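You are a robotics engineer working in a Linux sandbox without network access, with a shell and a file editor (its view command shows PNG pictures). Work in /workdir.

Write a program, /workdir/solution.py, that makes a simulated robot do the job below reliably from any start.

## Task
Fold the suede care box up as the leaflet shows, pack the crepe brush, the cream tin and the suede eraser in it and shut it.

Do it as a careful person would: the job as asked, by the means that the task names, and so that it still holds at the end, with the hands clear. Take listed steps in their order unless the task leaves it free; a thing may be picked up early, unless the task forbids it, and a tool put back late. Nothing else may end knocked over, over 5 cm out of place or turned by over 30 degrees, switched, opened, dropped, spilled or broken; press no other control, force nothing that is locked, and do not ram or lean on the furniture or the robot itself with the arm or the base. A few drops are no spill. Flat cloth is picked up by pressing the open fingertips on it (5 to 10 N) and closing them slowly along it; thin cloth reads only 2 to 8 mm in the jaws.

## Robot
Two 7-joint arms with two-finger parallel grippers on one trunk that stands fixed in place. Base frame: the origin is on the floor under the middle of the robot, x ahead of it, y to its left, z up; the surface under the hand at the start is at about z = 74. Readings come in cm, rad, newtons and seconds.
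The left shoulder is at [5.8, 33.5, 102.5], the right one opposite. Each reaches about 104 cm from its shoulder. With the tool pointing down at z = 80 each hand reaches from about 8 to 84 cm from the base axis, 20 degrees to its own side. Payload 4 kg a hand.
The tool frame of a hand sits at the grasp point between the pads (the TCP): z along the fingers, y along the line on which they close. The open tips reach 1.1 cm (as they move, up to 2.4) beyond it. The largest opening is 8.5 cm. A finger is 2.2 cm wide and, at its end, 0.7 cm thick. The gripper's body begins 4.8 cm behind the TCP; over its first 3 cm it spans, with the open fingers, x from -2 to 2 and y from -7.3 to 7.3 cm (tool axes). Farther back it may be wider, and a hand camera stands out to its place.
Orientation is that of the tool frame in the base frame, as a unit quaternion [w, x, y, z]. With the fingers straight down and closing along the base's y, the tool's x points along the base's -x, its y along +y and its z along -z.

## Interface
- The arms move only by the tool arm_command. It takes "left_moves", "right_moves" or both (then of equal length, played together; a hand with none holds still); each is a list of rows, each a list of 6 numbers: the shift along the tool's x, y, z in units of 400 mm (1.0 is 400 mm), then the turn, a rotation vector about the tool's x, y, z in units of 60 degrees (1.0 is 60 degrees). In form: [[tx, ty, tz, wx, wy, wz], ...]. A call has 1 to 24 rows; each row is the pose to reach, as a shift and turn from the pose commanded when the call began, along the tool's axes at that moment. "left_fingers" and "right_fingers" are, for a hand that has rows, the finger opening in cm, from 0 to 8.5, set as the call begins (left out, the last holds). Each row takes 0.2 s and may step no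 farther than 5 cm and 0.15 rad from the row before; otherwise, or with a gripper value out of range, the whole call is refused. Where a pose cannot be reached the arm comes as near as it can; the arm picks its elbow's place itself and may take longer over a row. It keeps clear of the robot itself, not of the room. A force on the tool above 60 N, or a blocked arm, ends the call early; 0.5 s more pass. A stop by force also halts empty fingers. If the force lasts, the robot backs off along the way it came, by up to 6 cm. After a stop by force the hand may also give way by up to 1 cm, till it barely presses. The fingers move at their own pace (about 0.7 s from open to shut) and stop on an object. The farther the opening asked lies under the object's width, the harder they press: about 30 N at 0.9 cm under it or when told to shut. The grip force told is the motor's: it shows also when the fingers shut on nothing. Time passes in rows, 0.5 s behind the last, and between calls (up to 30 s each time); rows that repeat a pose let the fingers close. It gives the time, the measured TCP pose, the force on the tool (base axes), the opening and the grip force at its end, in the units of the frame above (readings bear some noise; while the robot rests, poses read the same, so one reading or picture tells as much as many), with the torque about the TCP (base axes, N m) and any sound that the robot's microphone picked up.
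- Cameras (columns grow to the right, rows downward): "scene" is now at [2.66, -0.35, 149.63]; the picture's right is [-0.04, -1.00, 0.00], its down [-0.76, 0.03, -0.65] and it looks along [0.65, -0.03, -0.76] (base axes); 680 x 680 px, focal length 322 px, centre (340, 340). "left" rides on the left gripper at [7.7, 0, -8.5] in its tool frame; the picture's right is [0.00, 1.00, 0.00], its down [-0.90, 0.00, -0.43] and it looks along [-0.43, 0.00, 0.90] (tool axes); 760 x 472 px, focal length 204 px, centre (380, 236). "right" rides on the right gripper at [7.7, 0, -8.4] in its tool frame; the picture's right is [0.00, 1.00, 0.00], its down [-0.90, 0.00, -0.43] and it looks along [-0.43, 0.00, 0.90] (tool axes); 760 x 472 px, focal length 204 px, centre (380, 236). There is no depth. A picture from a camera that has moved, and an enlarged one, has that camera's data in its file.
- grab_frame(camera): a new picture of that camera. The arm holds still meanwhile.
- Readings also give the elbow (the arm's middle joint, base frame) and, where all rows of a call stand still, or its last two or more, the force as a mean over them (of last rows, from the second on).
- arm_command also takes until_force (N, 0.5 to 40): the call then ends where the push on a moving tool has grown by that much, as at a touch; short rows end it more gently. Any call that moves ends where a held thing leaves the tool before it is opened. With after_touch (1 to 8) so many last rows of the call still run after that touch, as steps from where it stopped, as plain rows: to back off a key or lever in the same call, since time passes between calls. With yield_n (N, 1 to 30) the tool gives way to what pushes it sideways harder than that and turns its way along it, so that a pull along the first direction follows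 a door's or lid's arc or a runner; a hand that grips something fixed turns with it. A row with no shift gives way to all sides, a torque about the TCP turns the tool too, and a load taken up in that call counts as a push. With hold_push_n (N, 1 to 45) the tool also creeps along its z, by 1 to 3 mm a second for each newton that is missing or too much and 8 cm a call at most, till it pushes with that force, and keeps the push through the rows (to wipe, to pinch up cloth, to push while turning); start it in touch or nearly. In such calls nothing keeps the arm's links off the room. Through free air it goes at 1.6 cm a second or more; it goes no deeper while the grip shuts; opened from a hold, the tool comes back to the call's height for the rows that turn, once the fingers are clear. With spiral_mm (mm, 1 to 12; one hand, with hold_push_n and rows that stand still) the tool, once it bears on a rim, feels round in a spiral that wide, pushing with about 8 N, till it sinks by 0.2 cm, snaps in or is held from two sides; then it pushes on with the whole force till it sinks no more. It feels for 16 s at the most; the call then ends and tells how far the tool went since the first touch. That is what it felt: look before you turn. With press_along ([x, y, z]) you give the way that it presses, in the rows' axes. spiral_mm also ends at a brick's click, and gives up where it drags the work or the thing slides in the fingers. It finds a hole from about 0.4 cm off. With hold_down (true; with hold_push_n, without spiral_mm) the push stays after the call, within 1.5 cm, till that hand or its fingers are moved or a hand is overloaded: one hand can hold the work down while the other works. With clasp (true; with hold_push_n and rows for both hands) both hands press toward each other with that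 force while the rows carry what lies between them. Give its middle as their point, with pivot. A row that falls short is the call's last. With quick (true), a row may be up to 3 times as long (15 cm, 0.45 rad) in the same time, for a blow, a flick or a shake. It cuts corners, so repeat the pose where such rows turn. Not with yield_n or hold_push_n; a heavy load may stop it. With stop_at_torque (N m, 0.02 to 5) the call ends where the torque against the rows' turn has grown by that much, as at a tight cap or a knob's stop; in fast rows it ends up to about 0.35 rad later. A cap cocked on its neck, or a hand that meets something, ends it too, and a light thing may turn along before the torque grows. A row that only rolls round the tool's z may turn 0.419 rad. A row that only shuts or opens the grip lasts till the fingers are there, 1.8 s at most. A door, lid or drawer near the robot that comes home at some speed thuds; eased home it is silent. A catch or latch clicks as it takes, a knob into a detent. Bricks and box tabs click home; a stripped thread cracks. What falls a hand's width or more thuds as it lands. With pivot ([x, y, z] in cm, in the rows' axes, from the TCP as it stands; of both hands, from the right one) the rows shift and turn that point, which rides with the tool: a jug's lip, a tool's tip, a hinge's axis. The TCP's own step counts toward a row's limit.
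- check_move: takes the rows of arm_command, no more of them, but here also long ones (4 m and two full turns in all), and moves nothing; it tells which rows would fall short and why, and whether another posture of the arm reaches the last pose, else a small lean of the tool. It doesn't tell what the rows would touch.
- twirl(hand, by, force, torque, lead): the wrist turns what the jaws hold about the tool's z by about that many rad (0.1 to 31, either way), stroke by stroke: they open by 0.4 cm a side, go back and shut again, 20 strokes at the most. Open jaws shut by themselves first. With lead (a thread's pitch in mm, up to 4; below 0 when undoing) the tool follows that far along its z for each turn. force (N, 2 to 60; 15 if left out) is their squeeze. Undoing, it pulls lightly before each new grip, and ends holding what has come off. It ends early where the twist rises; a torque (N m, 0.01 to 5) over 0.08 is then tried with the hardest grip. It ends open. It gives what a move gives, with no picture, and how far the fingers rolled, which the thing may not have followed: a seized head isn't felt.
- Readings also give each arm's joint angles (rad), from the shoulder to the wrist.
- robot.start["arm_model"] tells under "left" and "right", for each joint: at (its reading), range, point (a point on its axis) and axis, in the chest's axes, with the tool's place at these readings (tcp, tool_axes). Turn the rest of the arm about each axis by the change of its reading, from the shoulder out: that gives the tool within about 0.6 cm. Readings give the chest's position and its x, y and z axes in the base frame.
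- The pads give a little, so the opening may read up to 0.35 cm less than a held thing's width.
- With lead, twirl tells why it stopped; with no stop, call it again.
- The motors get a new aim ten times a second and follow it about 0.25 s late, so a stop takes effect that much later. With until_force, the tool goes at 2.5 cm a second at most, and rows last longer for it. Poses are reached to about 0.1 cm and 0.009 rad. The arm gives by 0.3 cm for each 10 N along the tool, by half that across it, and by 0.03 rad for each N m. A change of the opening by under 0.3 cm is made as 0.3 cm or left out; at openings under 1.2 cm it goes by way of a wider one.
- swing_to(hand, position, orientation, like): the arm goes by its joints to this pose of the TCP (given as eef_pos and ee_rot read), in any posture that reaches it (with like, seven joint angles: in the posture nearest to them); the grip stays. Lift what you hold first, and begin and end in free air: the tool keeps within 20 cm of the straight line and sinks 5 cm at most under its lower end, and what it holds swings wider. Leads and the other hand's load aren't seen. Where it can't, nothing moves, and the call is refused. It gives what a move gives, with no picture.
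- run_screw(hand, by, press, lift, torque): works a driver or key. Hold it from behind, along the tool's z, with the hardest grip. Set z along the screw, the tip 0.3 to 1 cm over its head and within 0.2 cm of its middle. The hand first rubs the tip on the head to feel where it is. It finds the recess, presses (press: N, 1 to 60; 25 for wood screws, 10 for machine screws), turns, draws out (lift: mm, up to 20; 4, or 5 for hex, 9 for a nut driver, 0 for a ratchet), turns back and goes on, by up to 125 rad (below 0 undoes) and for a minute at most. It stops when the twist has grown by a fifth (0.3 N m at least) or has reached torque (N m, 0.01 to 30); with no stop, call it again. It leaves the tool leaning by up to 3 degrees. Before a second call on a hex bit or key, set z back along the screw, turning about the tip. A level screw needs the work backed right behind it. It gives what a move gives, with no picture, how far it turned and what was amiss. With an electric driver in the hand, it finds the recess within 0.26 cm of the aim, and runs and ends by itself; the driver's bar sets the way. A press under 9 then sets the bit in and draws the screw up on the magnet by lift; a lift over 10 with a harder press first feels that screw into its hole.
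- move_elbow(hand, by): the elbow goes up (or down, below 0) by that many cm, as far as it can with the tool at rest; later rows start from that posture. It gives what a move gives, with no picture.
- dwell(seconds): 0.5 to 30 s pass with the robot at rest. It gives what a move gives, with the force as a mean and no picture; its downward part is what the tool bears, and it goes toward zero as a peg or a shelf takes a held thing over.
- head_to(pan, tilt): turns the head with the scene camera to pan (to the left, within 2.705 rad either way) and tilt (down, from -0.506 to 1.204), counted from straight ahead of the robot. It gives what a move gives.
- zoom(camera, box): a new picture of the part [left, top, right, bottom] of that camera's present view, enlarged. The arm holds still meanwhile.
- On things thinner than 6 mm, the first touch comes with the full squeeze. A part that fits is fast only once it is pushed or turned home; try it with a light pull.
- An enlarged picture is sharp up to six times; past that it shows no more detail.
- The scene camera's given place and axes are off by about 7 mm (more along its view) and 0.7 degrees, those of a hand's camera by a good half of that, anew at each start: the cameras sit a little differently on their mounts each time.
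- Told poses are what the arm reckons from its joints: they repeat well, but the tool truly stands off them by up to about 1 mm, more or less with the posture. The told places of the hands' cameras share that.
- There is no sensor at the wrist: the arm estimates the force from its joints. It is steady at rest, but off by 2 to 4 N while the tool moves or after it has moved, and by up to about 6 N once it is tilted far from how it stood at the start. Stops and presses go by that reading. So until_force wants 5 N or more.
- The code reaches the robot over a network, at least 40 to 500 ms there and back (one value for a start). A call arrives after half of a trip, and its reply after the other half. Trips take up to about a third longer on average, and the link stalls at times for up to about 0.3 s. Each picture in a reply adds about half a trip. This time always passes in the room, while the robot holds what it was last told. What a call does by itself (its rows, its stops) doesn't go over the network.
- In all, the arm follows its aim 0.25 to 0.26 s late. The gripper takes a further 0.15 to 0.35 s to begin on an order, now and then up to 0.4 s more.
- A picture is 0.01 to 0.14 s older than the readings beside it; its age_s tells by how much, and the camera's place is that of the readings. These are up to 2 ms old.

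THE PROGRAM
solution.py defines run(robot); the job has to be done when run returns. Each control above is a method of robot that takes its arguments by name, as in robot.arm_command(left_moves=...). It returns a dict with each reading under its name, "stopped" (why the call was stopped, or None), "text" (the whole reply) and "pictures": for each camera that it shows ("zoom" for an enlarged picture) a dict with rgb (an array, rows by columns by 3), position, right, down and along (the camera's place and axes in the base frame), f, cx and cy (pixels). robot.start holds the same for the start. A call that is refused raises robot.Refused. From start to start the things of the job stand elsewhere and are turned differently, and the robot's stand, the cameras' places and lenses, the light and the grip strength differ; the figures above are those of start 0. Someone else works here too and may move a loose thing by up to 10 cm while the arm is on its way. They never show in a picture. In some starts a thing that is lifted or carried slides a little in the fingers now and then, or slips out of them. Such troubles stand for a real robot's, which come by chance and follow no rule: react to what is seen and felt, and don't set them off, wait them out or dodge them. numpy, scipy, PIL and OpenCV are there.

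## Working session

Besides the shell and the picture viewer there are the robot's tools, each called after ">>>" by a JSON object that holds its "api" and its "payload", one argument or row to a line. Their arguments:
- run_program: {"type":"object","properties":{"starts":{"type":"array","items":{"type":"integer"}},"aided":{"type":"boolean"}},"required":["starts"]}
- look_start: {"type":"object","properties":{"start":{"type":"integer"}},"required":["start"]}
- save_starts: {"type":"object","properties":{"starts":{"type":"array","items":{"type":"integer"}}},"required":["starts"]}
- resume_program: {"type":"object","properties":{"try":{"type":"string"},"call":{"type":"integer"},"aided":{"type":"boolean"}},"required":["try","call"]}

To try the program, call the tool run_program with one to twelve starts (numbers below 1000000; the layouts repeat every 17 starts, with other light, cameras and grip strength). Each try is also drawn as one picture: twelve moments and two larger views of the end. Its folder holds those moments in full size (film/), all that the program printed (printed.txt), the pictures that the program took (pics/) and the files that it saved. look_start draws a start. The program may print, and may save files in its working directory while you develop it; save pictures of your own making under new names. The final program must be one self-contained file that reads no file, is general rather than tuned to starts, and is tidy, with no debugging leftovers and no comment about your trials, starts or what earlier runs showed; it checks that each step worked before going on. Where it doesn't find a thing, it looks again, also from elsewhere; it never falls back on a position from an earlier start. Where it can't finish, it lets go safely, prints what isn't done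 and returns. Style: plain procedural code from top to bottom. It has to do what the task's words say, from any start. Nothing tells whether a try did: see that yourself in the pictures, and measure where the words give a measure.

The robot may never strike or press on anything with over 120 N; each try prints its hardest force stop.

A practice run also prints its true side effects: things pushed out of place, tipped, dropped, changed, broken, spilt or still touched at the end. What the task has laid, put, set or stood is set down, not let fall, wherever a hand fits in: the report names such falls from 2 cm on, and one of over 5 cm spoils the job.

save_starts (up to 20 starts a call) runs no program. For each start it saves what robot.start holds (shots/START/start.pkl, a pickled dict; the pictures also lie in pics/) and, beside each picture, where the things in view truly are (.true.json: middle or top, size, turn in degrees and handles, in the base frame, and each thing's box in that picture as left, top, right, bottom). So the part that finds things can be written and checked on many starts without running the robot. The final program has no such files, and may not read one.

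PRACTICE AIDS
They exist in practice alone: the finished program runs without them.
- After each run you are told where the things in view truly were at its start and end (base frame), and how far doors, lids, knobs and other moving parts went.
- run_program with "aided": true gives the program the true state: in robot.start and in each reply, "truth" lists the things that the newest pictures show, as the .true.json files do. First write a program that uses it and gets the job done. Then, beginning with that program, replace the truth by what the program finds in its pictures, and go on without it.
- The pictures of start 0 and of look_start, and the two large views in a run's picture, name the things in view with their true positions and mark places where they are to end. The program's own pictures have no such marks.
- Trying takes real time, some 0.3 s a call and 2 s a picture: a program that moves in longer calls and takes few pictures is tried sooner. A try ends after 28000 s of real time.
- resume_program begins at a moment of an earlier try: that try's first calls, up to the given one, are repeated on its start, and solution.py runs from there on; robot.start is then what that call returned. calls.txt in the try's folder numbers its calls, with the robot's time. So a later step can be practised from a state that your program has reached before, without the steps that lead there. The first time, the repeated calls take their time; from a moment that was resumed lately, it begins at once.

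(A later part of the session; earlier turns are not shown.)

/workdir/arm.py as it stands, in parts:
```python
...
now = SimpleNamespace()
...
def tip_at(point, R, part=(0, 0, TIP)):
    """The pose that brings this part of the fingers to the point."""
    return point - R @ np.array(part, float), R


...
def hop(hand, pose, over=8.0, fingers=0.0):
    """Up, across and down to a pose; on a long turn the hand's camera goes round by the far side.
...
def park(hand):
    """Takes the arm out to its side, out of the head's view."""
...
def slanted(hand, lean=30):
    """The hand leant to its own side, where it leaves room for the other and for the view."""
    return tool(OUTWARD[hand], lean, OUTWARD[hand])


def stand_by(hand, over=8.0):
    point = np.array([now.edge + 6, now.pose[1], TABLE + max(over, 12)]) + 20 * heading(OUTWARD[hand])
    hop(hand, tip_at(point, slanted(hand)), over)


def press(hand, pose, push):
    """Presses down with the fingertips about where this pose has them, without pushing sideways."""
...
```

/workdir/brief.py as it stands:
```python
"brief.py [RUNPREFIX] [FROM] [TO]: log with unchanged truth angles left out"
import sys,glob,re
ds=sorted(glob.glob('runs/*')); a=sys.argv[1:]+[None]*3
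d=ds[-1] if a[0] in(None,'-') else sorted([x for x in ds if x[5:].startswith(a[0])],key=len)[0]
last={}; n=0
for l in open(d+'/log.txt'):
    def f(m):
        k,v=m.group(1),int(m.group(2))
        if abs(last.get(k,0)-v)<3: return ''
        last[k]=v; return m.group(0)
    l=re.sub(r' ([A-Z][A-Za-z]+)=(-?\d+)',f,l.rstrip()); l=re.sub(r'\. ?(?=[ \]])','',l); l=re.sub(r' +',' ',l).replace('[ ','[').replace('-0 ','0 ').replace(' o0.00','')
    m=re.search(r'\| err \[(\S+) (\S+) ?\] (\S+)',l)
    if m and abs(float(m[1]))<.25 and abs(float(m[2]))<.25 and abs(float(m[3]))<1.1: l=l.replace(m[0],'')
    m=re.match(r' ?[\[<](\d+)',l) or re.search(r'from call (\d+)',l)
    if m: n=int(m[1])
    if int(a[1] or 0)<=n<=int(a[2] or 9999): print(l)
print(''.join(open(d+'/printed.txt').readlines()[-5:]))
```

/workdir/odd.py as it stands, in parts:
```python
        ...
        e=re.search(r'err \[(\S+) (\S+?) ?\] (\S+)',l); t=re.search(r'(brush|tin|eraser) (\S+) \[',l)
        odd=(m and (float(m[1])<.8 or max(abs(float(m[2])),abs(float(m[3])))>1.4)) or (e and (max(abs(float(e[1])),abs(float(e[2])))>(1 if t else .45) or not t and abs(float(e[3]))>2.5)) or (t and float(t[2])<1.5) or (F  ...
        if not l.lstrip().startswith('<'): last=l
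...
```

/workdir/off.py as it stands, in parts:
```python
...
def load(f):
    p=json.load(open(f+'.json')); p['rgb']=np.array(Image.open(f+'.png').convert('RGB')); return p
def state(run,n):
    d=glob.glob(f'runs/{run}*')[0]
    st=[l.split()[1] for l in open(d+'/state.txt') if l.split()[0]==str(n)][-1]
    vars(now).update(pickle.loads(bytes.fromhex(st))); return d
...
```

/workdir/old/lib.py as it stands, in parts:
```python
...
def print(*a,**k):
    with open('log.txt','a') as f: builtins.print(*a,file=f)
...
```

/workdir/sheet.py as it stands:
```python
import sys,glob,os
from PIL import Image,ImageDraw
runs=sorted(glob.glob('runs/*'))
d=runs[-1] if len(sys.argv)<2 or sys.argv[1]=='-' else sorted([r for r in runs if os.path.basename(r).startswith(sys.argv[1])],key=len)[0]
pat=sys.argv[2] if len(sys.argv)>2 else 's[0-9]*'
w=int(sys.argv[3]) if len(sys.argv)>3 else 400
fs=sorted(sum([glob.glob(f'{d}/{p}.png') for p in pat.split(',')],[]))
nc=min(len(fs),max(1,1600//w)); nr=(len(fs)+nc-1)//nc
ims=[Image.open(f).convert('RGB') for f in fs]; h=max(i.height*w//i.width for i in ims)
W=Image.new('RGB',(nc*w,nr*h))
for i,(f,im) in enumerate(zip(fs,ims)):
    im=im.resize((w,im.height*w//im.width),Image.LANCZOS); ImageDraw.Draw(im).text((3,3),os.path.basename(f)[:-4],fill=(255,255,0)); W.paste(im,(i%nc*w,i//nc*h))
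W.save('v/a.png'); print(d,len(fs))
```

>>> {"api": "run_program", "payload": {
  "starts": [17,19,20,21,23,25,26,27]
}}

```text
start 17: the program ran to its end; ended at 1175 s after 436 calls; force stops 0; side effects: none; picture: runs/056_start17/film.png
truly, at the start (base frame, cm): suede care box middle [64.2, -14.9, 74.1], turned 179.0 degrees; crepe brush middle [79.6, 18.8, 75.3], turned 26.0 degrees; suede care box inside top [64.2, -15.0, 74.3], turned 179.0 degrees; cream tin middle [74.6, 9.2, 75.1], turned 177.0 degrees; suede eraser middle [63.7, 20.8, 74.9], turned -138.0 degrees; suede care box right side middle [52.9, -14.7, 74.1], turned to -0.0 degrees (shut 90.0, open 0.0); suede care box right back ear middle [52.8, -24.9, 74.1], turned to 0.0 degrees (shut 90.0, open 0.0); suede care box back wall middle [64.0, -25.1, 74.1], turned to -0.0 degrees (shut 90.0, open 0.0); suede care box right front ear middle [53.1, -4.5, 74.1], turned to -0.0 degrees (shut 90.0, open 0.0); suede care box right lid wing middle [53.7, -35.0, 74.1], turned to 0.0 degrees (shut 90.0, open 0.0); suede care box front wall middle [64.3, -4.6, 74.1], turned to -0.0 degrees (shut 90.0, open 0.0); suede care box lid middle [63.9, -34.8, 74.1], turned to 0.0 degrees (shut 90.0, open 0.0); suede care box wall top middle [64.3, -1.7, 74.1], turned to -0.0 degrees (shut 90.0, open 0.0); suede care box inner wall middle [64.4, 1.1, 74.1], turned to -0.0 degrees (shut 90.0, open 0.0); suede care box left side middle [75.4, -15.0, 74.1], turned to -0.0 degrees (shut 90.0, open 0.0); suede care box left back ear middle [75.2, -25.2, 74.1], turned to 0.0 degrees (shut 90.0, open 0.0)
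truly, at the end (base frame, cm): suede care box middle [56.7, -11.3, 74.1], turned 155.0 degrees; suede eraser middle [54.3, -9.3, 75.2], turned 155.0 degrees
truly, parts that move: suede care box right side turns from 90 (shut) to 0 (open) degrees: -0 at the start, -0 to 153.1 on the way, 91.2 at the end; suede care box right back ear turns from 90 (shut) to 0 (open) degrees: 0 at the start, -53.5 to 150.5 on the way, 88.9 at the end; suede care box back wall turns from 90 (shut) to 0 (open) degrees: -0 at the start, -0.6 to 90.5 on the way, 88.2 at the end; suede care box right front ear turns from 90 (shut) to 0 (open) degrees: -0 at the start, -53.5 to 144.6 on the way, 89.6 at the end; suede care box right lid wing turns from 90 (shut) to 0 (open) degrees: 0 at the start, 0 to 151.8 on the way, 90.8 at the end; suede care box front wall turns from 90 (shut) to 0 (open) degrees: -0 at the start, -0 to 90.6 on the way, 89.4 at the end; suede care box lid turns from 90 (shut) to 0 (open) degrees: 0 at the start, -0.7 to 94.4 on the way, 94.4 at the end; suede care box wall top turns from 90 (shut) to 0 (open) degrees: -0 at the start, -0 to 98.2 on the way, 87.7 at the end

start 19: the program ran to its end; ended at 487 s after 192 calls; force stops 0; side effects: none; picture: runs/056_start19/film.png
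truly, at the start (base frame, cm): suede care box middle [63.0, -13.7, 74.1], turned -178.0 degrees; crepe brush middle [66.3, 24.7, 75.3], turned -1.0 degrees; suede care box inside top [63.0, -13.8, 74.3], turned -178.0 degrees; cream tin middle [63.1, 11.5, 75.1], turned 102.0 degrees; suede eraser middle [53.3, 9.9, 74.9], turned 9.0 degrees; suede care box right side middle [51.8, -14.0, 74.1], turned to -0.0 degrees (shut 90.0, open 0.0); suede care box right front ear middle [51.5, -3.7, 74.1], turned to -0.0 degrees (shut 90.0, open 0.0); suede care box right back ear middle [52.1, -24.2, 74.1], turned to 0.0 degrees (shut 90.0, open 0.0); suede care box front wall middle [62.7, -3.4, 74.1], turned to -0.0 degrees (shut 90.0, open 0.0); suede care box wall top middle [62.6, -0.5, 74.1], turned to -0.0 degrees (shut 90.0, open 0.0); suede care box back wall middle [63.3, -23.9, 74.1], turned to -0.0 degrees (shut 90.0, open 0.0); suede care box inner wall middle [62.5, 2.3, 74.1], turned to -0.0 degrees (shut 90.0, open 0.0); suede care box right lid wing middle [53.4, -34.2, 74.1], turned to 0.0 degrees (shut 90.0, open 0.0); suede care box lid middle [63.6, -33.6, 74.1], turned to 0.0 degrees (shut 90.0, open 0.0); suede care box left side middle [74.2, -13.3, 74.1], turned to -0.0 degrees (shut 90.0, open 0.0); suede care box left front ear middle [73.9, -3.1, 74.1], turned to -0.0 degrees (shut 90.0, open 0.0)
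truly, at the end (base frame, cm): suede care box middle [52.5, -16.0, 74.2], turned 177.0 degrees; crepe brush middle [66.3, 24.7, 75.3], turned -1.0 degrees; suede care box inside top [52.5, -16.2, 74.3], turned 177.0 degrees; cream tin middle [63.1, 11.5, 75.1], turned 102.0 degrees; suede eraser middle [53.3, 9.9, 74.9], turned 9.0 degrees; suede care box right lid wing middle [41.3, -35.7, 74.2], turned to 0.2 degrees (shut 90.0, open 0.0); suede care box lid flap middle [51.0, -45.1, 74.2], turned to 0.0 degrees (shut 90.0, open 0.0); suede care box lid middle [51.5, -35.9, 74.1], turned to 0.0 degrees (shut 90.0, open 0.0); suede care box right back ear middle [46.0, -23.5, 77.0], turned to 80.8 degrees (shut 90.0, open 0.0); suede care box back wall middle [52.0, -26.2, 74.2], turned to -0.0 degrees (shut 90.0, open 0.0); suede care box left lid wing middle [61.6, -36.7, 74.2], turned to 0.2 degrees (shut 90.0, open 0.0); suede care box left back ear middle [58.4, -24.0, 77.2], turned to 81.9 degrees (shut 90.0, open 0.0); suede care box right side middle [43.6, -15.6, 76.7], turned to 84.7 degrees (shut 90.0, open 0.0)
truly, parts that move: suede care box right side turns from 90 (shut) to 0 (open) degrees: -0 at the start, -0 to 146.7 on the way, 84.7 at the end; suede care box right front ear turns from 90 (shut) to 0 (open) degrees: -0 at the start, -27.9 to 139.6 on the way, 81.7 at the end; suede care box right back ear turns from 90 (shut) to 0 (open) degrees: 0 at the start, -27.9 to 137.4 on the way, 80.8 at the end; suede care box front wall turns from 90 (shut) to 0 (open) degrees: -0 at the start, -0 to 0.2 on the way, 0.2 at the end; suede care box wall top turns from 90 (shut) to 0 (open) degrees: -0 at the start, -0 to -0 on the way, 0 at the end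; suede care box back wall turns from 90 (shut) to 0 (open) degrees: -0 at the start, -0.3 to 0.5 on the way, -0 at the end; suede care box inner wall turns from 90 (shut) to 0 (open) degrees: -0 at the start, -0 to -0 on the way, -0 at the end; suede care box right lid wing turns from 90 (shut) to 0 (open) degrees: 0 at the start, 0 to 0.2 on the way, 0.2 at the end

start 20: the program ran to its end; ended at 1299 s after 452 calls; force stops 0; side effects: none; picture: runs/056_start20/film.png
truly, at the start (base frame, cm): suede care box middle [63.2, -21.4, 74.1], turned 168.0 degrees; crepe brush middle [49.4, 13.2, 75.3], turned -159.0 degrees; suede care box inside top [63.2, -21.5, 74.3], turned 168.0 degrees; cream tin middle [62.3, 4.0, 75.1], turned 90.0 degrees; suede eraser middle [51.6, 1.5, 74.9], turned -59.0 degrees; suede care box right back ear middle [50.2, -29.0, 74.1], turned to 0.0 degrees (shut 90.0, open 0.0); suede care box right side middle [52.3, -19.0, 74.1], turned to -0.0 degrees (shut 90.0, open 0.0); suede care box back wall middle [61.1, -31.4, 74.1], turned to -0.0 degrees (shut 90.0, open 0.0); suede care box right lid wing middle [49.1, -39.0, 74.1], turned to 0.0 degrees (shut 90.0, open 0.0); suede care box right front ear middle [54.4, -9.0, 74.1], turned to -0.0 degrees (shut 90.0, open 0.0); suede care box lid middle [59.1, -40.8, 74.1], turned to 0.0 degrees (shut 90.0, open 0.0); suede care box front wall middle [65.4, -11.4, 74.1], turned to -0.0 degrees (shut 90.0, open 0.0); suede care box wall top middle [66.0, -8.5, 74.1], turned to -0.0 degrees (shut 90.0, open 0.0); suede care box inner wall middle [66.6, -5.8, 74.1], turned to -0.0 degrees (shut 90.0, open 0.0); suede care box left back ear middle [72.1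, -33.7, 74.1], turned to 0.0 degrees (shut 90.0, open 0.0); suede care box left side middle [74.2, -23.7, 74.1], turned to -0.0 degrees (shut 90.0, open 0.0)
truly, at the end (base frame, cm): suede care box middle [51.5, -21.1, 74.1], turned 155.0 degrees; crepe brush middle [50.9, -25.4, 75.6], turned 156.0 degrees; suede care box inside top [51.5, -21.2, 74.3], turned 155.0 degrees; cream tin middle [55.8, -20.3, 75.4], turned 114.0 degrees; suede eraser middle [48.4, -18.5, 75.2], turned -25.0 degrees; suede care box back wall middle [48.3, -28.1, 76.7], turned to 87.8 degrees (shut 90.0, open 0.0); suede care box right back ear middle [43.2, -25.3, 76.7], turned to 90.7 degrees (shut 90.0, open 0.0); suede care box lid middle [51.2, -21.7, 78.9], turned to 94.8 degrees (shut 90.0, open 0.0); suede care box right lid wing middle [43.9, -18.0, 77.0], turned to 89.3 degrees (shut 90.0, open 0.0); suede care box right side middle [43.7, -17.5, 76.7], turned to 90.7 degrees (shut 90.0, open 0.0); suede care box left lid wing middle [58.8, -25.0, 77.0], turned to 88.9 degrees (shut 90.0, open 0.0); suede care box left side middle [59.4, -24.7, 76.7], turned to 89.9 degrees (shut 90.0, open 0.0)
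truly, parts that move: suede care box right back ear turns from 90 (shut) to 0 (open) degrees: 0 at the start, -50.7 to 155.6 on the way, 90.7 at the end; suede care box right side turns from 90 (shut) to 0 (open) degrees: -0 at the start, -0 to 152.3 on the way, 90.7 at the end; suede care box back wall turns from 90 (shut) to 0 (open) degrees: -0 at the start, -0.5 to 90.6 on the way, 87.8 at the end; suede care box right lid wing turns from 90 (shut) to 0 (open) degrees: 0 at the start, 0 to 149.4 on the way, 89.3 at the end; suede care box right front ear turns from 90 (shut) to 0 (open) degrees: -0 at the start, -50.7 to 142.3 on the way, 89.6 at the end; suede care box lid turns from 90 (shut) to 0 (open) degrees: 0 at the start, -0.7 to 94.8 on the way, 94.8 at the end; suede care box front wall turns from 90 (shut) to 0 (open) degrees: -0 at the start, -0 to 90.6 on the way, 89.5 at the end; suede care box wall top turns from 90 (shut) to 0 (open) degrees: -0 at the start, -0 to 98.2 on the way, 93.4 at the end

start 21: the program ran to its end; ended at 1247 s after 447 calls; force stops 0; side effects: none; picture: runs/056_start21/film.png
truly, at the start (base frame, cm): suede care box middle [62.0, -8.6, 74.1], turned 157.0 degrees; crepe brush middle [89.0, 11.2, 75.3], turned 163.0 degrees; suede care box inside top [62.0, -8.8, 74.3], turned 157.0 degrees; cream tin middle [68.3, 25.2, 75.1], turned 178.0 degrees; suede eraser middle [54.0, 20.5, 74.9], turned 46.0 degrees; suede care box right front ear middle [55.8, 5.2, 74.1], turned to -0.0 degrees (shut 90.0, open 0.0); suede care box right lid wing middle [44.7, -23.2, 74.1], turned to 0.0 degrees (shut 90.0, open 0.0); suede care box right back ear middle [47.7, -13.6, 74.1], turned to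 0.0 degrees (shut 90.0, open 0.0); suede care box lid middle [54.2, -26.9, 74.1], turned to -0.0 degrees (shut 90.0, open 0.0); suede care box back wall middle [58.0, -18.0, 74.1], turned to -0.0 degrees (shut 90.0, open 0.0); suede care box right side middle [51.7, -4.2, 74.1], turned to -0.0 degrees (shut 90.0, open 0.0); suede care box inner wall middle [68.3, 6.0, 74.1], turned to -0.0 degrees (shut 90.0, open 0.0); suede care box wall top middle [67.2, 3.4, 74.1], turned to -0.0 degrees (shut 90.0, open 0.0); suede care box lid flap middle [50.5, -35.4, 74.1], turned to 0.0 degrees (shut 90.0, open 0.0); suede care box front wall middle [66.1, 0.8, 74.1], turned to -0.0 degrees (shut 90.0, open 0.0); suede care box left lid wing middle [63.4, -31.2, 74.1], turned to 0.0 degrees (shut 90.0, open 0.0)
truly, at the end (base frame, cm): suede care box middle [61.6, -10.9, 74.1], turned 155.0 degrees; crepe brush middle [60.6, -15.1, 75.6], turned 155.0 degrees; cream tin middle [66.0, -10.1, 75.4], turned -171.0 degrees; suede eraser middle [59.0, -8.3, 75.2], turned -25.0 degrees
truly, parts that move: suede care box right front ear turns from 90 (shut) to 0 (open) degrees: -0 at the start, -55.2 to 144.7 on the way, 89.6 at the end; suede care box right lid wing turns from 90 (shut) to 0 (open) degrees: 0 at the start, 0 to 147.1 on the way, 88 at the end; suede care box right back ear turns from 90 (shut) to 0 (open) degrees: 0 at the start, -55.1 to 157.5 on the way, 93.7 at the end; suede care box lid turns from 90 (shut) to 0 (open) degrees: -0 at the start, -1.2 to 93.3 on the way, 93.3 at the end; suede care box back wall turns from 90 (shut) to 0 (open) degrees: -0 at the start, -1.4 to 90.6 on the way, 89.3 at the end; suede care box right side turns from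 90 (shut) to 0 (open) degrees: -0 at the start, -0 to 153.6 on the way, 90.4 at the end; suede care box inner wall turns from 90 (shut) to 0 (open) degrees: -0 at the start, -0 to 109 on the way, 86.8 at the end; suede care box wall top turns from 90 (shut) to 0 (open) degrees: -0 at the start, -0 to 98.5 on the way, 92.4 at the end

start 23: the program ran to its end; ended at 534 s after 191 calls; force stops 0; side effects: none; picture: runs/056_start23/film.png
truly, at the start (base frame, cm): suede care box middle [57.7, -1.5, 74.1], turned 167.0 degrees; crepe brush middle [74.8, 19.2, 75.3], turned -165.0 degrees; suede care box inside top [57.7, -1.6, 74.3], turned 167.0 degrees; cream tin middle [67.6, 29.5, 75.1], turned 36.0 degrees; suede eraser middle [82.0, -2.2, 74.9], turned 172.0 degrees; suede care box lid middle [53.3, -20.9, 74.1], turned to -0.0 degrees (shut 90.0, open 0.0); suede care box back wall middle [55.5, -11.5, 74.1], turned to -0.0 degrees (shut 90.0, open 0.0); suede care box right lid wing middle [43.4, -19.0, 74.1], turned to 0.0 degrees (shut 90.0, open 0.0); suede care box right back ear middle [44.5, -8.9, 74.1], turned to 0.0 degrees (shut 90.0, open 0.0); suede care box lid flap middle [51.3, -29.9, 74.1], turned to 0.0 degrees (shut 90.0, open 0.0); suede care box left lid wing middle [63.2, -23.5, 74.1], turned to 0.0 degrees (shut 90.0, open 0.0); suede care box left back ear middle [66.4, -13.9, 74.1], turned to 0.0 degrees (shut 90.0, open 0.0); suede care box right side middle [46.8, 1.0, 74.1], turned to -0.0 degrees (shut 90.0, open 0.0); suede care box left side middle [68.6, -3.9, 74.1], turned to -0.0 degrees (shut 90.0, open 0.0); suede care box right front ear middle [49.0, 11.0, 74.1], turned to -0.0 degrees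 (shut 90.0, open 0.0); suede care box front wall middle [59.9, 8.5, 74.1], turned to -0.0 degrees (shut 90.0, open 0.0)
truly, at the end (base frame, cm): suede care box middle [52.3, -20.1, 74.2], turned -151.0 degrees; crepe brush middle [74.8, 19.2, 75.3], turned -165.0 degrees; suede care box inside top [52.3, -20.2, 74.3], turned -151.0 degrees; cream tin middle [67.6, 29.5, 75.1], turned 36.0 degrees; suede eraser middle [82.0, -2.2, 74.9], turned 172.0 degrees; suede care box right lid wing middle [53.2, -42.7, 74.2], turned to 0.4 degrees (shut 90.0, open 0.0); suede care box right back ear middle [50.7, -29.9, 77.0], turned to 80.2 degrees (shut 90.0, open 0.0); suede care box lid middle [61.9, -37.5, 74.2], turned to -0.0 degrees (shut 90.0, open 0.0); suede care box back wall middle [57.2, -29.0, 74.2], turned to 0.0 degrees (shut 90.0, open 0.0); suede care box right side middle [44.5, -24.4, 76.7], turned to 84.2 degrees (shut 90.0, open 0.0); suede care box lid flap middle [66.4, -45.6, 74.1], turned to -0.0 degrees (shut 90.0, open 0.0); suede care box left back ear middle [61.5, -23.8, 77.1], turned to 81.1 degrees (shut 90.0, open 0.0); suede care box left lid wing middle [70.9, -32.9, 74.2], turned to 0.2 degrees (shut 90.0, open 0.0); suede care box right front ear middle [43.3, -16.3, 77.0], turned to 83.2 degrees (shut 90.0, open 0.0); suede care box left side middle [60.2, -15.7, 76.7], turned to 81.0 degrees (shut 90.0, open 0.0); suede care box left front ear middle [54.0, -10.4, 77.1], turned to 84.0 degrees (shut 90.0, open 0.0)
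truly, parts that move: suede care box lid turns from 90 (shut) to 0 (open) degrees: -0 at the start, -0.9 to 0.1 on the way, -0 at the end; suede care box back wall turns from 90 (shut) to 0 (open) degrees: -0 at the start, -0.2 to 0.4 on the way, 0 at the end; suede care box right lid wing turns from 90 (shut) to 0 (open) degrees: 0 at the start, 0 to 0.4 on the way, 0.4 at the end; suede care box right back ear turns from 90 (shut) to 0 (open) degrees: 0 at the start, -29.1 to 136.2 on the way, 80.2 at the end; suede care box lid flap turns from 90 (shut) to 0 (open) degrees: 0 at the start, 0 to 0 on the way, -0 at the end; suede care box left lid wing turns from 90 (shut) to 0 (open) degrees: 0 at the start, 0 to 0.2 on the way, 0.2 at the end; suede care box left back ear turns from 90 (shut) to 0 (open) degrees: 0 at the start, -42.5 to 137.5 on the way, 81.1 at the end; suede care box right side turns from 90 (shut) to 0 (open) degrees: -0 at the start, -0 to 147.1 on the way, 84.2 at the end

start 25: the program ran to its end; ended at 1293 s after 444 calls; force stops 0; side effects: none; picture: runs/056_start25/film.png
truly, at the start (base frame, cm): suede care box middle [66.2, -25.7, 74.1], turned 166.0 degrees; crepe brush middle [65.3, 2.9, 75.3], turned 103.0 degrees; suede care box inside top [66.2, -25.9, 74.3], turned 166.0 degrees; cream tin middle [51.8, 3.8, 75.1], turned -150.0 degrees; suede eraser middle [56.9, 15.4, 74.9], turned -91.0 degrees; suede care box right back ear middle [52.9, -32.8, 74.1], turned to 0.0 degrees (shut 90.0, open 0.0); suede care box right side middle [55.4, -23.0, 74.1], turned to -0.0 degrees (shut 90.0, open 0.0); suede care box right lid wing middle [51.4, -42.9, 74.1], turned to 0.0 degrees (shut 90.0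, open 0.0); suede care box back wall middle [63.7, -35.6, 74.1], turned to -0.0 degrees (shut 90.0, open 0.0); suede care box right front ear middle [57.9, -13.0, 74.1], turned to -0.0 degrees (shut 90.0, open 0.0); suede care box lid middle [61.4, -45.0, 74.1], turned to 0.0 degrees (shut 90.0, open 0.0); suede care box lid flap middle [59.1, -54.0, 74.1], turned to 0.0 degrees (shut 90.0, open 0.0); suede care box front wall middle [68.7, -15.8, 74.1], turned to -0.0 degrees (shut 90.0, open 0.0); suede care box wall top middle [69.4, -13.0, 74.1], turned to -0.0 degrees (shut 90.0, open 0.0); suede care box left back ear middle [74.6, -38.3, 74.1], turned to 0.0 degrees (shut 90.0, open 0.0); suede care box inner wall middle [70.1, -10.2, 74.1], turned to -0.0 degrees (shut 90.0, open 0.0)
truly, at the end (base frame, cm): suede care box middle [56.6, -18.1, 74.1], turned 155.0 degrees; suede eraser middle [53.5, -15.4, 75.2], turned -24.0 degrees; suede care box right back ear middle [48.3, -22.3, 76.7], turned to 90.2 degrees (shut 90.0, open 0.0); suede care box back wall middle [53.4, -25.2, 76.7], turned to 88.0 degrees (shut 90.0, open 0.0)
truly, parts that move: suede care box right back ear turns from 90 (shut) to 0 (open) degrees: 0 at the start, -54 to 152 on the way, 90.2 at the end; suede care box right side turns from 90 (shut) to 0 (open) degrees: -0 at the start, -0 to 153.3 on the way, 90.3 at the end; suede care box right lid wing turns from 90 (shut) to 0 (open) degrees: 0 at the start, 0 to 150.9 on the way, 90.1 at the end; suede care box back wall turns from 90 (shut) to 0 (open) degrees: -0 at the start, -1 to 90.5 on the way, 88 at the end; suede care box right front ear turns from 90 (shut) to 0 (open) degrees: -0 at the start, -54.1 to 143.4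 on the way, 89.6 at the end; suede care box lid turns from 90 (shut) to 0 (open) degrees: 0 at the start, -0.7 to 93.9 on the way, 93.9 at the end; suede care box lid flap turns from 90 (shut) to 0 (open) degrees: 0 at the start, 0 to 114.2 on the way, 85.9 at the end; suede care box front wall turns from 90 (shut) to 0 (open) degrees: -0 at the start, -0 to 90.5 on the way, 89.4 at the end

start 26: the program ran to its end; ended at 540 s after 201 calls; force stops 0; side effects: none; picture: runs/056_start26/film.png
truly, at the start (base frame, cm): suede care box middle [61.3, -15.5, 74.1], turned -178.0 degrees; crepe brush middle [83.7, 2.4, 75.3], turned 105.0 degrees; suede care box inside top [61.3, -15.6, 74.3], turned -178.0 degrees; cream tin middle [69.4, 25.9, 75.1], turned 131.0 degrees; suede eraser middle [53.1, 18.9, 74.9], turned -159.0 degrees; suede care box inner wall middle [60.8, 0.5, 74.1], turned to -0.0 degrees (shut 90.0, open 0.0); suede care box wall top middle [60.9, -2.4, 74.1], turned to -0.0 degrees (shut 90.0, open 0.0); suede care box right side middle [50.1, -15.8, 74.1], turned to -0.0 degrees (shut 90.0, open 0.0); suede care box right front ear middle [49.8, -5.6, 74.1], turned to -0.0 degrees (shut 90.0, open 0.0); suede care box right back ear middle [50.5, -26.0, 74.1], turned to 0.0 degrees (shut 90.0, open 0.0); suede care box front wall middle [61.0, -5.3, 74.1], turned to -0.0 degrees (shut 90.0, open 0.0); suede care box back wall middle [61.7, -25.7, 74.1], turned to -0.0 degrees (shut 90.0, open 0.0); suede care box right lid wing middle [51.8, -36.0, 74.1], turned to 0.0 degrees (shut 90.0, open 0.0); suede care box left front ear middle [72.2, -4.9, 74.1], turned to -0.0 degrees (shut 90.0, open 0.0); suede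 care box lid middle [62.0, -35.4, 74.1], turned to 0.0 degrees (shut 90.0, open 0.0); suede care box left side middle [72.5, -15.1, 74.1], turned to -0.0 degrees (shut 90.0, open 0.0)
truly, at the end (base frame, cm): suede care box middle [52.6, -18.1, 74.2], turned 174.0 degrees; crepe brush middle [83.7, 2.4, 75.3], turned 105.0 degrees; suede care box inside top [52.5, -18.3, 74.3], turned 174.0 degrees; cream tin middle [69.4, 25.9, 75.1], turned 131.0 degrees; suede eraser middle [53.1, 18.9, 74.9], turned -159.0 degrees; suede care box right lid wing middle [40.4, -37.2, 74.2], turned to 0.3 degrees (shut 90.0, open 0.0); suede care box lid flap middle [49.6, -47.1, 74.2], turned to -0.0 degrees (shut 90.0, open 0.0); suede care box lid middle [50.6, -38.0, 74.2], turned to 0.0 degrees (shut 90.0, open 0.0); suede care box right back ear middle [45.8, -25.3, 76.9], turned to 80.9 degrees (shut 90.0, open 0.0); suede care box left lid wing middle [60.6, -39.3, 74.2], turned to 0.2 degrees (shut 90.0, open 0.0); suede care box back wall middle [51.5, -28.3, 74.2], turned to -0.0 degrees (shut 90.0, open 0.0); suede care box left back ear middle [58.2, -26.4, 77.2], turned to 82.3 degrees (shut 90.0, open 0.0); suede care box right side middle [43.8, -17.2, 76.7], turned to 86.7 degrees (shut 90.0, open 0.0)
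truly, parts that move: suede care box inner wall turns from 90 (shut) to 0 (open) degrees: -0 at the start, -0 to -0 on the way, -0 at the end; suede care box wall top turns from 90 (shut) to 0 (open) degrees: -0 at the start, -0 to -0 on the way, 0 at the end; suede care box right side turns from 90 (shut) to 0 (open) degrees: -0 at the start, -0 to 155 on the way, 86.7 at the end; suede care box right front ear turns from 90 (shut) to 0 (open) degrees: -0 at the start, -59.7 to 145.2 on the way, 85.4 at the end; suede care box right back ear turns from 90 (shut) to 0 (open) degrees: 0 at the start, -59.7 to 138.1 on the way, 80.9 at the end; suede care box front wall turns from 90 (shut) to 0 (open) degrees: -0 at the start, -0 to 0.3 on the way, 0.1 at the end; suede care box back wall turns from 90 (shut) to 0 (open) degrees: -0 at the start, -0.7 to 0.3 on the way, -0 at the end; suede care box right lid wing turns from 90 (shut) to 0 (open) degrees: 0 at the start, 0 to 0.3 on the way, 0.3 at the end

start 27: the program ran to its end; ended at 486 s after 190 calls; force stops 0; side effects: none; picture: runs/056_start27/film.png
truly, at the start (base frame, cm): suede care box middle [64.3, -10.4, 74.1], turned 169.0 degrees; crepe brush middle [50.1, 14.1, 75.3], turned 157.0 degrees; suede care box inside top [64.3, -10.6, 74.3], turned 169.0 degrees; cream tin middle [64.6, 15.4, 75.1], turned 18.0 degrees; suede eraser middle [55.8, 27.2, 74.9], turned 47.0 degrees; suede care box right back ear middle [51.4, -18.3, 74.1], turned to 0.0 degrees (shut 90.0, open 0.0); suede care box right side middle [53.3, -8.3, 74.1], turned to -0.0 degrees (shut 90.0, open 0.0); suede care box back wall middle [62.3, -20.5, 74.1], turned to -0.0 degrees (shut 90.0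, open 0.0); suede care box right lid wing middle [50.5, -28.4, 74.1], turned to 0.0 degrees (shut 90.0, open 0.0); suede care box lid middle [60.5, -30.0, 74.1], turned to 0.0 degrees (shut 90.0, open 0.0); suede care box right front ear middle [55.3, 1.8, 74.1], turned to -0.0 degrees (shut 90.0, open 0.0); suede care box front wall middle [66.3, -0.4, 74.1], turned to -0.0 degrees (shut 90.0, open 0.0); suede care box left back ear middle [73.3, -22.6, 74.1], turned to 0.0 degrees (shut 90.0, open 0.0); suede care box left side middle [75.3, -12.6, 74.1], turned to -0.0 degrees (shut 90.0, open 0.0); suede care box wall top middle [66.8, 2.4, 74.1], turned to -0.0 degrees (shut 90.0, open 0.0); suede care box lid flap middle [58.7, -39.1, 74.1], turned to 0.0 degrees (shut 90.0, open 0.0)
truly, at the end (base frame, cm): suede care box middle [53.4, -14.8, 74.2], turned 178.0 degrees; crepe brush middle [50.1, 14.1, 75.3], turned 157.0 degrees; suede care box inside top [53.3, -15.0, 74.3], turned 178.0 degrees; cream tin middle [64.6, 15.4, 75.1], turned 18.0 degrees; suede eraser middle [55.8, 27.2, 74.9], turned 47.0 degrees; suede care box lid middle [52.6, -34.8, 74.1], turned to 0.0 degrees (shut 90.0, open 0.0); suede care box right lid wing middle [42.4, -34.7, 74.2], turned to 0.2 degrees (shut 90.0, open 0.0); suede care box inner wall middle [54.0, 1.1, 74.2], turned to -0.0 degrees (shut 90.0, open 0.0); suede care box lid flap middle [52.2, -44.0, 74.1], turned to -0.0 degrees (shut 90.0, open 0.0); suede care box wall top middle [53.9, -1.7, 74.2], turned to 0.0 degrees (shut 90.0, open 0.0); suede care box right back ear middle [46.9, -22.3, 77.0], turned to 81.8 degrees (shut 90.0, open 0.0); suede care box back wall middle [53.0, -25.1, 74.2], turned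 to -0.0 degrees (shut 90.0, open 0.0); suede care box right front ear middle [47.6, -7.0, 77.0], turned to 84.1 degrees (shut 90.0, open 0.0); suede care box front wall middle [53.7, -4.6, 74.2], turned to 0.2 degrees (shut 90.0, open 0.0); suede care box left back ear middle [59.3, -22.8, 77.1], turned to 81.4 degrees (shut 90.0, open 0.0); suede care box left lid wing middle [62.7, -35.5, 74.2], turned to 0.2 degrees (shut 90.0, open 0.0)
truly, parts that move: suede care box right back ear turns from 90 (shut) to 0 (open) degrees: 0 at the start, -28.5 to 140.2 on the way, 81.8 at the end; suede care box right side turns from 90 (shut) to 0 (open) degrees: -0 at the start, -0 to 146.9 on the way, 83.4 at the end; suede care box back wall turns from 90 (shut) to 0 (open) degrees: -0 at the start, -0.3 to 0.3 on the way, -0 at the end; suede care box right lid wing turns from 90 (shut) to 0 (open) degrees: 0 at the start, 0 to 0.3 on the way, 0.2 at the end; suede care box lid turns from 90 (shut) to 0 (open) degrees: 0 at the start, -0.8 to 0 on the way, 0 at the end; suede care box right front ear turns from 90 (shut) to 0 (open) degrees: -0 at the start, -28.5 to 143 on the way, 84.1 at the end; suede care box front wall turns from 90 (shut) to 0 (open) degrees: -0 at the start, -0 to 0.2 on the way, 0.2 at the end; suede care box left back ear turns from 90 (shut) to 0 (open) degrees: 0 at the start, -47.9 to 139 on the way, 81.4 at the end
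```

```bash
cd /workdir; sed -i 's/|lane|survey|/|/; s/^    print(re.sub(r.\.\*: .*$//' odd.py; python3 odd.py 056_start{17,19,20,21,23,25,26,27} | cut -c1-130
```

```text
===== runs/056_start17
## 15 pack the crepe brush (from call 355)
[375] crepe brush 1.48 [56 -15.7 159] rel[1.4 -4.3]
## 19 shut the lid (from call 415)
ALL DONE
===== runs/056_start19
## 7 fold the front wall up (from call 137)
 <142> right hand out of reach, approached as far as the arm can: row 18 (row 18: joint 7 at its end (1 is at the shoulder); short
 <154> right hand out of reach, approached as far as the arm can: row 2 (row 2: joint 7 at its end (1 is at the shoulder); short b
 <166> right hand out of reach, approached as far as the arm can: row 2 (row 2: joint 7 at its end (1 is at the shoulder); short b
 <178> right hand out of reach, approached as far as the arm can: row 1 (row 1: joint 7 at its end (1 is at the shoulder); short b
[184] look 0.17 d[0.5 -0.1 -3.4] :
UNFINISHED the box does not slide
===== runs/056_start20
## 19 shut the lid (from call 431)
ALL DONE
===== runs/056_start21
## 7 fold the front wall up (from call 142)
 <147> right hand out of reach, approached as far as the arm can: row 16 (row 16: joint 7 at its end (1 is at the shoulder); short
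[152] look 0.17 d[1.1 0.5 -12] :
## 15 pack the crepe brush (from call 358)
[366] nudged: | l [11.9 31.2 3.2] F[5 2 6]
## 17 pack the suede eraser (from call 403)
 <415> stopped in row 9 (left hand): the force on the tool changed by as much as was asked; the commanded pose now lies on the row
## 19 shut the lid (from call 426)
ALL DONE
===== runs/056_start23
## 1 fold the first side up (from call 16)
[25] look 0.99 d[0.8 2.1 -0.6] :
## 7 fold the front wall up (from call 142)
 <147> right hand out of reach, approached as far as the arm can: row 17 (row 17: joint 7 at its end (1 is at the shoulder); short
 <157> right hand out of reach, approached as far as the arm can: row 1 (row 1: joint 7 at its end (1 is at the shoulder); short b
 <167> right hand out of reach, approached as far as the arm can: row 1 (row 1: joint 7 at its end (1 is at the shoulder); short b
[172] look 0.16 d[0.7 -0.3 -9.4] :
UNFINISHED the box does not slide
===== runs/056_start25
## 17 pack the suede eraser (from call 399)
 <412> stopped in row 9 (left hand): the force on the tool changed by as much as was asked; the commanded pose now lies on the row
## 19 shut the lid (from call 423)
ALL DONE
===== runs/056_start26
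## 7 fold the front wall up (from call 153)
 <158> right hand out of reach, approached as far as the arm can: row 17 (row 17: joint 7 at its end (1 is at the shoulder); short
 <168> right hand out of reach, approached as far as the arm can: row 1 (row 1: joint 7 at its end (1 is at the shoulder); short b
 <178> right hand out of reach, approached as far as the arm can: row 1 (row 1: joint 7 at its end (1 is at the shoulder); short b
 <188> right hand out of reach, approached as far as the arm can: row 1 (row 1: joint 7 at its end (1 is at the shoulder); short b
[193] look 0.32 d[1.7 0.1 -28.2] :
UNFINISHED the box does not slide
===== runs/056_start27
## 7 fold the front wall up (from call 143)
 <148> right hand out of reach, approached as far as the arm can: row 18 (row 18: joint 7 at its end (1 is at the shoulder); short
 <160> right hand out of reach, approached as far as the arm can: row 2 (row 2: joint 7 at its end (1 is at the shoulder); short b
 <172> right hand out of reach, approached as far as the arm can: row 2 (row 2: joint 7 at its end (1 is at the shoulder); short b
 <184> right hand out of reach, approached as far as the arm can: row 2 (row 2: joint 7 at its end (1 is at the shoulder); short b
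UNFINISHED the box does not slide
```

```bash
cd /workdir && python3 - <<'E'
import pickle,numpy as np,glob
s=pickle.load(open(glob.glob('shots/*/start.pkl')[0],'rb'))
m=s['arm_model']['right']; print(m if not isinstance(m,dict) else {k:v for k,v in m.items()})
from scipy.spatial.transform import Rotation as Ro
for r,a,b in(('056_start19',138,146),('056_start17',140,160),('056_start23',144,148)):
  print(r); last=None
  for l in open(f'runs/{r}/state.txt'):
    n,h=l.split()
    if a<=int(n)<=b:
        d=pickle.loads(bytes.fromhex(h)); q=d['reading']['right_joint angles']; R=d['aim']['right'][1]
        if last is None or np.abs(np.array(q)-last).max()>.05: print(n,q,d['reading']['right_elbow'],round(np.degrees(np.arctan2(R[1,0],R[0,0]))),d['pose'].round(0))
        last=np.array(q)
for r in('056_start17','056_start20','056_start21','056_start25'):
  D=[pickle.loads(bytes.fromhex(l.split()[1]))['reading'] for l in open(f'runs/{r}/state.txt')][4:]
  for h in('left','right'):
    Q=np.array([d[h+'_joint angles'] for d in D]); print(r,h,Q.min(0).round(1),Q.max(0).round(1))
E
```

```text
{'at': [0.45675, 0.60563, 0.91403, 1.41738, -0.48014, 1.35141, -2.66721], 'range': [[-3.05433, 3.05433], [-2.19911, 2.19911], [-3.05433, 3.05433], [0.03491, 2.53073], [-3.05433, 3.05433], [-2.04204, 2.04204], [-3.05433, 3.05433]], 'point': [[6.0, -33.0, -12.84], [6.24, -33.48, 0.0], [17.27, -28.77, 17.3], [28.22, -22.96, 34.3], [46.52, -31.71, 29.48], [55.73, -36.41, 27.17], [55.73, -36.39, 10.42]], 'axis': [[0.0, 0.0, 1.0], [-0.441, 0.8975, 0.0], [-0.511, -0.2511, -0.8221], [0.3151, 0.8351, -0.4509], [-0.8685, 0.4453, 0.2178], [0.4563, 0.8898, -0.0001], [0.0003, 0.0, 1.0]], 'slides': [False, False, False, False, False, False, False], 'tcp': [55.73, -36.39, -3.78], 'tool_axes': [[-1.0, -0.0006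, 0.0003], [-0.0006, 1.0, 0.0], [-0.0003, 0.0, -1.0]]}
056_start19
138 [-1.11, 1.185, -1.463, 1.695, -2.424, -1.183, 1.166] [22.21, -68.2, 118.89] -90 [ 55. -15. -72.]
139 [-0.079, 1.072, -1.333, 1.772, -1.801, -1.309, 1.81] [42.4, -36.9, 123.19] 18 [ 55. -15. -72.]
140 [-0.051, 1.166, -1.237, 1.819, -1.669, -1.232, 1.724] [44.29, -35.91, 119.58] 18 [ 55. -15. -72.]
142 [-0.497, 1.663, -1.827, 2.129, -1.51, -1.639, 3.065] [42.2, -54.18, 99.19] 88 [ 52. -15.  30.]
144 [-0.482, 1.536, -1.943, 2.082, -1.669, -1.677, 3.058] [42.59, -53.7, 104.5] 88 [ 52. -15.  30.]
145 [-1.077, 1.461, -1.799, 1.702, -2.122, -1.459, 0.894] [24.58, -70.4, 107.69] -90 [ 52. -15.  30.]
056_start17
140 [-0.061, 0.866, -0.112, 1.695, -0.71, 0.703, -1.007] [37.9, -35.51, 129.81] -90 [ 54. -14. -72.]
144 [-0.4, 0.611, -0.005, 1.733, -0.541, 1.079, -0.85] [27.99, -42.91, 136.89] -90 [ 54. -14. -72.]
146 [-0.054, 0.845, -0.099, 1.686, -0.696, 0.737, -1.033] [37.3, -35.21, 130.49] -90 [ 55. -14. -72.]
156 [-0.405, 0.613, -0.009, 1.73, -0.539, 1.08, -0.852] [28.01, -43.02, 136.92] -90 [ 55. -14. -72.]
159 [0.534, 0.595, -0.099, 1.792, 0.305, 0.59, -0.539] [26.61, -21.51, 137.31] 18 [ 55. -14. -72.]
160 [0.572, 0.714, -0.042, 1.84, 0.339, 0.424, -0.588] [29.41, -18.49, 134.31] 18 [ 55. -14. -72.]
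056_start23
144 [-0.197, 1.058, -1.365, 1.868, -1.784, -1.29, 1.836] [41.4, -41.07, 123.71] 18 [ 54. -20. -72.]
145 [-0.166, 1.164, -1.274, 1.911, -1.641, -1.232, 1.742] [43.7, -40.3, 119.7] 18 [ 54. -20. -72.]
147 [-0.607, 1.642, -1.813, 2.168, -1.531, -1.613, 3.063] [39.69, -58.1, 100.09] 85 [ 52. -20.  30.]
056_start17 left [-0.6  0.1 -0.9  1.1 -0.9 -0.8 -3. ] [ 1.6  1.1  0.7  2.5  1.9  1.1 -0.4]
056_start17 right [-1.4  0.1 -1.6  1.1 -2.6 -1.4 -2.3] [0.7 1.3 0.2 2.4 0.8 1.2 2.8]
056_start20 left [-0.6  0.1 -0.9  0.9 -0.8 -0.7 -2.9] [1.6 1.2 0.5 2.3 1.9 1.2 0.1]
056_start20 right [-1.1  0.1 -1.3  1.3 -1.5  0.2 -2.2] [0.7 1.  0.3 2.4 0.8 1.2 1.4]
056_start21 left [-0.6  0.1 -0.8  0.8 -1.1 -0.7 -2.6] [ 1.4  1.2  0.5  2.3  1.2  1.2 -0.3]
056_start21 right [-1.   0.1 -1.9  0.8 -2.4 -1.6 -2.5] [0.8 1.5 0.3 2.4 0.9 1.3 3.1]
056_start25 left [-0.6  0.1 -0.9  0.8 -0.9 -0.7 -2.8] [1.6 1.1 0.5 2.3 2.1 1.2 1.2]
056_start25 right [-1.5  0.1 -1.6  1.2 -2.7 -1.4 -2.2] [0.6 1.4 0.3 2.4 0.8 1.2 2.9]
```

```bash
cd /workdir && python3 - <<'E'
s=open('arm.py').read()
s=s.replace("""def stand_by(hand, over=8.0):
""","""def stand_by(hand, over=8.0):
    \"\"\"Takes the hand beside the box; a wrist that has flipped over on the way is put right by parking.\"\"\"
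""")
s=s.replace("""    hop(hand, tip_at(point, slanted(hand)), over)
""","""    hop(hand, tip_at(point, slanted(hand)), over)
    if now.reading[hand + '_joint angles'][5] < 0:
        park(hand)
""")
open('arm.py','w').write(s)
E
python3 brief.py 056_start19 142 160 | cut -c1-120; for r in 17 19 20 21 23 25 26 27; do echo $r $(grep -E '^ +(left|right|flap)' runs/056_start$r/log.txt | sed -E 's/ \(.*//; s/([a-z])[a-z]* /\1/g') $(grep -o 'lfe=-.*rbe=-[0-9]*' runs/056_start$r/log.txt); done; for r in 17 20 21 25; do python3 brief.py 056_start$r | grep -E 'pinched|seat:|click|down:|pressed|look.*back=8|look.*front=' | sed 's/: |//' | cut -c1-100; done
```

```text
 <142> right hand out of reach, approached as far as the arm can: row 18 (row 18: joint 7 at its end (1 is at the should
[148] look 1.00 d[0.7 -0.5 -32.6] :
 <154> right hand out of reach, approached as far as the arm can: row 2 (row 2: joint 7 at its end (1 is at the shoulder
[160] look 1.00 d[0.6 -0.6 -32.3] :

17 ls85 ls91 rs88 rbe81 rfe87 lbe76 lfe86 lbe87 rbe95 f65 lw91 rw88 lfe=-28 lbe=-29 rfe=-15 rbe=-15
19 ls87 rs91 rbe79 rfe89 lbe77 lfe85 lfe=-13 lbe=-13 rfe=-22 rbe=-18
20 ls85 ls91 rs89 rbe77 rfe85 lbe77 lfe84 lbe90 rbe90 f68 lw89 rw90 lfe=-27 lbe=-27 rfe=-18 rbe=-16
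21 ls85 ls90 rs88 rbe77 rfe87 lbe77 lfe89 lbe92 rbe93 f69 lw88 rw88 lfe=-30 lbe=-29 rfe=-17 rbe=-18
23 ls87 rs92 rbe77 rfe87 lbe78 lfe85 lfe=-14 lbe=-15 rfe=-22 rbe=-21
25 ls85 ls91 rs88 rbe80 rfe86 lbe76 lfe85 lbe86 rbe93 f67 lw90 rw89 lfe=-29 lbe=-29 rfe=-13 rbe=-11
26 ls86 ls92 rs88 rbe81 rfe89 lbe79 lfe87 lfe=-33 lbe=-33 rfe=-13 rbe=-14
27 ls87 rs93 rbe79 rfe87 lbe80 lfe87 lfe=-13 lbe=-13 rfe=-26 rbe=-18
[187] look 0.86 d[-0.3 -0.3 1.1] front=51 top=1 inner=-3:
[211] pinched l [-1.1 7.8 1.5] F[3 -1 -2] o0.91
[213] pinched l [-1.3 7.7 1.7] F[0 -1 -1] o0.96
 <218> heard: click, click
[219] seat l [-0.3 7.3 5.4] F[1 2 17]
[224] look 1.00 d[0.2 0.3 -0.1] front=90 top=82 inner=98 ls=89 rs=92 lfe=90 rfe=90:
[370] down l [0.9 -4.2 0.7] F[0 2 4] o3.39
[387] down l [3.7 2.6 0.9] F[0 1 3] o5.15
[404] down l [-3.4 1.1 0.9] F[2 1 3] o2.59
[426] down l [0 9 2] F[2 1 -1] | r [0.2 -0.4 5.1] F[1 0 4]
[429] pressed l [0.1 5.4 5.2] F[-2 0 9] | r [0.2 -0.4 5.1] F[2 0 4]
[436] look 1.00 d[0.1 -0.1 0.3] back=89 lid=93:
[191] look 0.87 d[0.1 -0.1 0.2] front=47 top=44 inner=11:
[216] pinched l [-0.9 7.6 1.4] F[3 -5 -0] o0.97
[218] pinched l [-1 7.6 1.6] F[2 -2 -2] o0.97
 <223> heard: click, click
[224] seat l [0 7 5.3] F[-1 2 18]
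[229] look 1.00 d[0.1 0.2 -0.2] front=90 top=82 inner=98 ls=90 rs=91 lfe=90 rfe=90:
[374] down l [1.3 -4.1 1.5] F[-1 0 7] o3.40
[403] down l [3.6 2.4 1] F[2 0 2] o5.17
[420] down l [-3.5 1.1 1] F[1 0 2] o2.60
[442] down l [-0.1 8.9 2] F[1 2 -2] | r [-0.1 -0.5 5.1] F[-1 0 4]
[445] pressed l [-0.1 5.2 5.2] F[-1 1 8] | r [-0.1 -0.5 5.1] F[0 0 3]
[452] look 1.00 d[0 -0.1 0.6] back=88 lid=93:
[190] look 0.83 d[0.1 -0.1 0.1] front=49 top=48 inner=13:
[214] pinched l [-0.9 7.7 1.4] F[0 0 -4] o0.95
[216] pinched l [-0.9 7.7 1.3] F[2 0 1] o0.95
 <221> heard: click, click
[223] seat l [0.2 7.1 5.3] F[0 1 22]
[228] look 1.00 d[-0.1 0.2 0.3] front=88 top=82 inner=98 ls=89 rs=91 lfe=90 rfe=90:
[381] down l [0.9 -4.3 1] F[1 1 6] o3.40
[398] down l [3.5 2.2 0.9] F[0 2 6] o5.13
[415] down l [-3.4 1.1 1.3] F[0 1 5] o2.58
[437] down l [0.3 9.2 1.9] F[1 1 3] | r [0.1 -0.4 5.2] F[0 -1 4]
[440] pressed l [0.3 5.5 5.1] F[-4 1 14] | r [0 -0.4 5.1] F[0 -1 2]
[190] look 0.86 d[0 -0.1 0.1] front=48 top=46 inner=12:
[216] pinched l [-0.9 7.7 1.2] F[2 -3 -9] o0.95
[218] pinched l [-0.9 7.7 1.1] F[1 -2 -1] o0.95
 <223> heard: click, click
[225] seat l [0 7.1 5.3] F[1 3 18]
[230] look 1.00 d[0 0.2 -0.2] front=91 top=82 inner=98 ls=89 rs=92 lfe=90 rfe=90:
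[377] down l [1.2 -4.1 0.9] F[-2 1 4] o3.40
[394] down l [3.6 2.3 1.1] F[1 2 2] o5.08
[412] down l [-3.1 1.4 1.3] F[-2 0 0] o2.60
[434] down l [0.2 9 2.4] F[-3 2 1] | r [-0.1 -0.4 5.1] F[1 0 4]
[437] pressed l [0.2 5.4 5.2] F[-4 1 4] | r [-0.1 -0.4 5.1] F[2 0 4]
[444] look 1.00 d[0 0 0.6] back=88 lid=93:
```

```bash
cd /workdir && python3 brief.py 056_start20 355 432 | cut -c1-130; python3 sheet.py 056_start20 'table*,s452*' 400
```

```text
[359] look 1.00 d[0 0 -0.2] back=42 lid=3:
## 15 pack the crepe brush (from call 359)
[362] look 1.00 d[0 0 0.1] :
[363] crepe brush 1.81 [48.9 13 21] rel[-16.1 29.8]
[367] crepe brush 2.01 [49.5 13.4 21] rel[-15.7 30.4]
[370] held: | l [-15.7 30.2 0.8] F[3 -2 -3] o3.40
[374] down: | l [1.3 -4.1 1.5] F[-1 0 7] o3.40
[378] look 1.00 d[0 0 -0] :
[379] crepe brush 1.52 [51.2 -25.5 153] rel[1.7 -4.4]
## 16 pack the cream tin (from call 379)
[380] look 1.00 d[0 0 0] :
[381] cream tin 1.90 [61.9 4 123] rel[-0.5 26.9]
[385] cream tin 2.06 [62.5 4.1 84] rel[0 27.2]
[388] held: | l [-0.4 26.7 0.5] F[2 0 1]
[392] look 1.00 d[0 0 -0] :
[393] cream tin 1.89 [68.8 7.6 123] rel[4.3 33]
[397] cream tin 2.08 [69.4 7.7 54] rel[4.8 33.3]
[400] held: | l [4.6 33 0.6] F[1 0 -1] o5.17
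[403] down: | l [3.6 2.4 1] F[2 0 2] o5.17
[407] look 1.00 d[0 0 -0] :
[408] cream tin 1.78 [56.1 -20.2 132] rel[4 2.4]
## 17 pack the suede eraser (from call 408)
[409] look 1.00 d[0 0 0] :
[410] suede eraser 1.71 [51.3 1.3 120] rel[-9.1 20.1]
[414] suede eraser 1.65 [51.8 1.5 120] rel[-8.7 20.5]
[417] held: | l [-9 19.7 0.7] F[2 -1 0] o2.60
[420] down: | l [-3.5 1.1 1] F[1 0 2] o2.60
[424] look 1.00 d[0 0 -0.2] :
[425] suede eraser 1.54 [48.8 -18.6 153] rel[-3.3 0.9]
## 18 get all three things to lie inside (from call 425)
[426] look 1.00 d[0 0 0.2] :
[427] crepe brush 1.55 [51.3 -25.5 153] rel[1.8 -4.3]
[428] look 1.00 d[0 0 -0.2] :
[429] cream tin 1.78 [56.2 -20.3 51] rel[4.1 2.4]
[430] look 1.00 d[0 0 0.1] :
[431] suede eraser 1.54 [48.8 -18.6 153] rel[-3.3 0.9]
## 19 shut the lid (from call 431)

runs/056_start20 11
```

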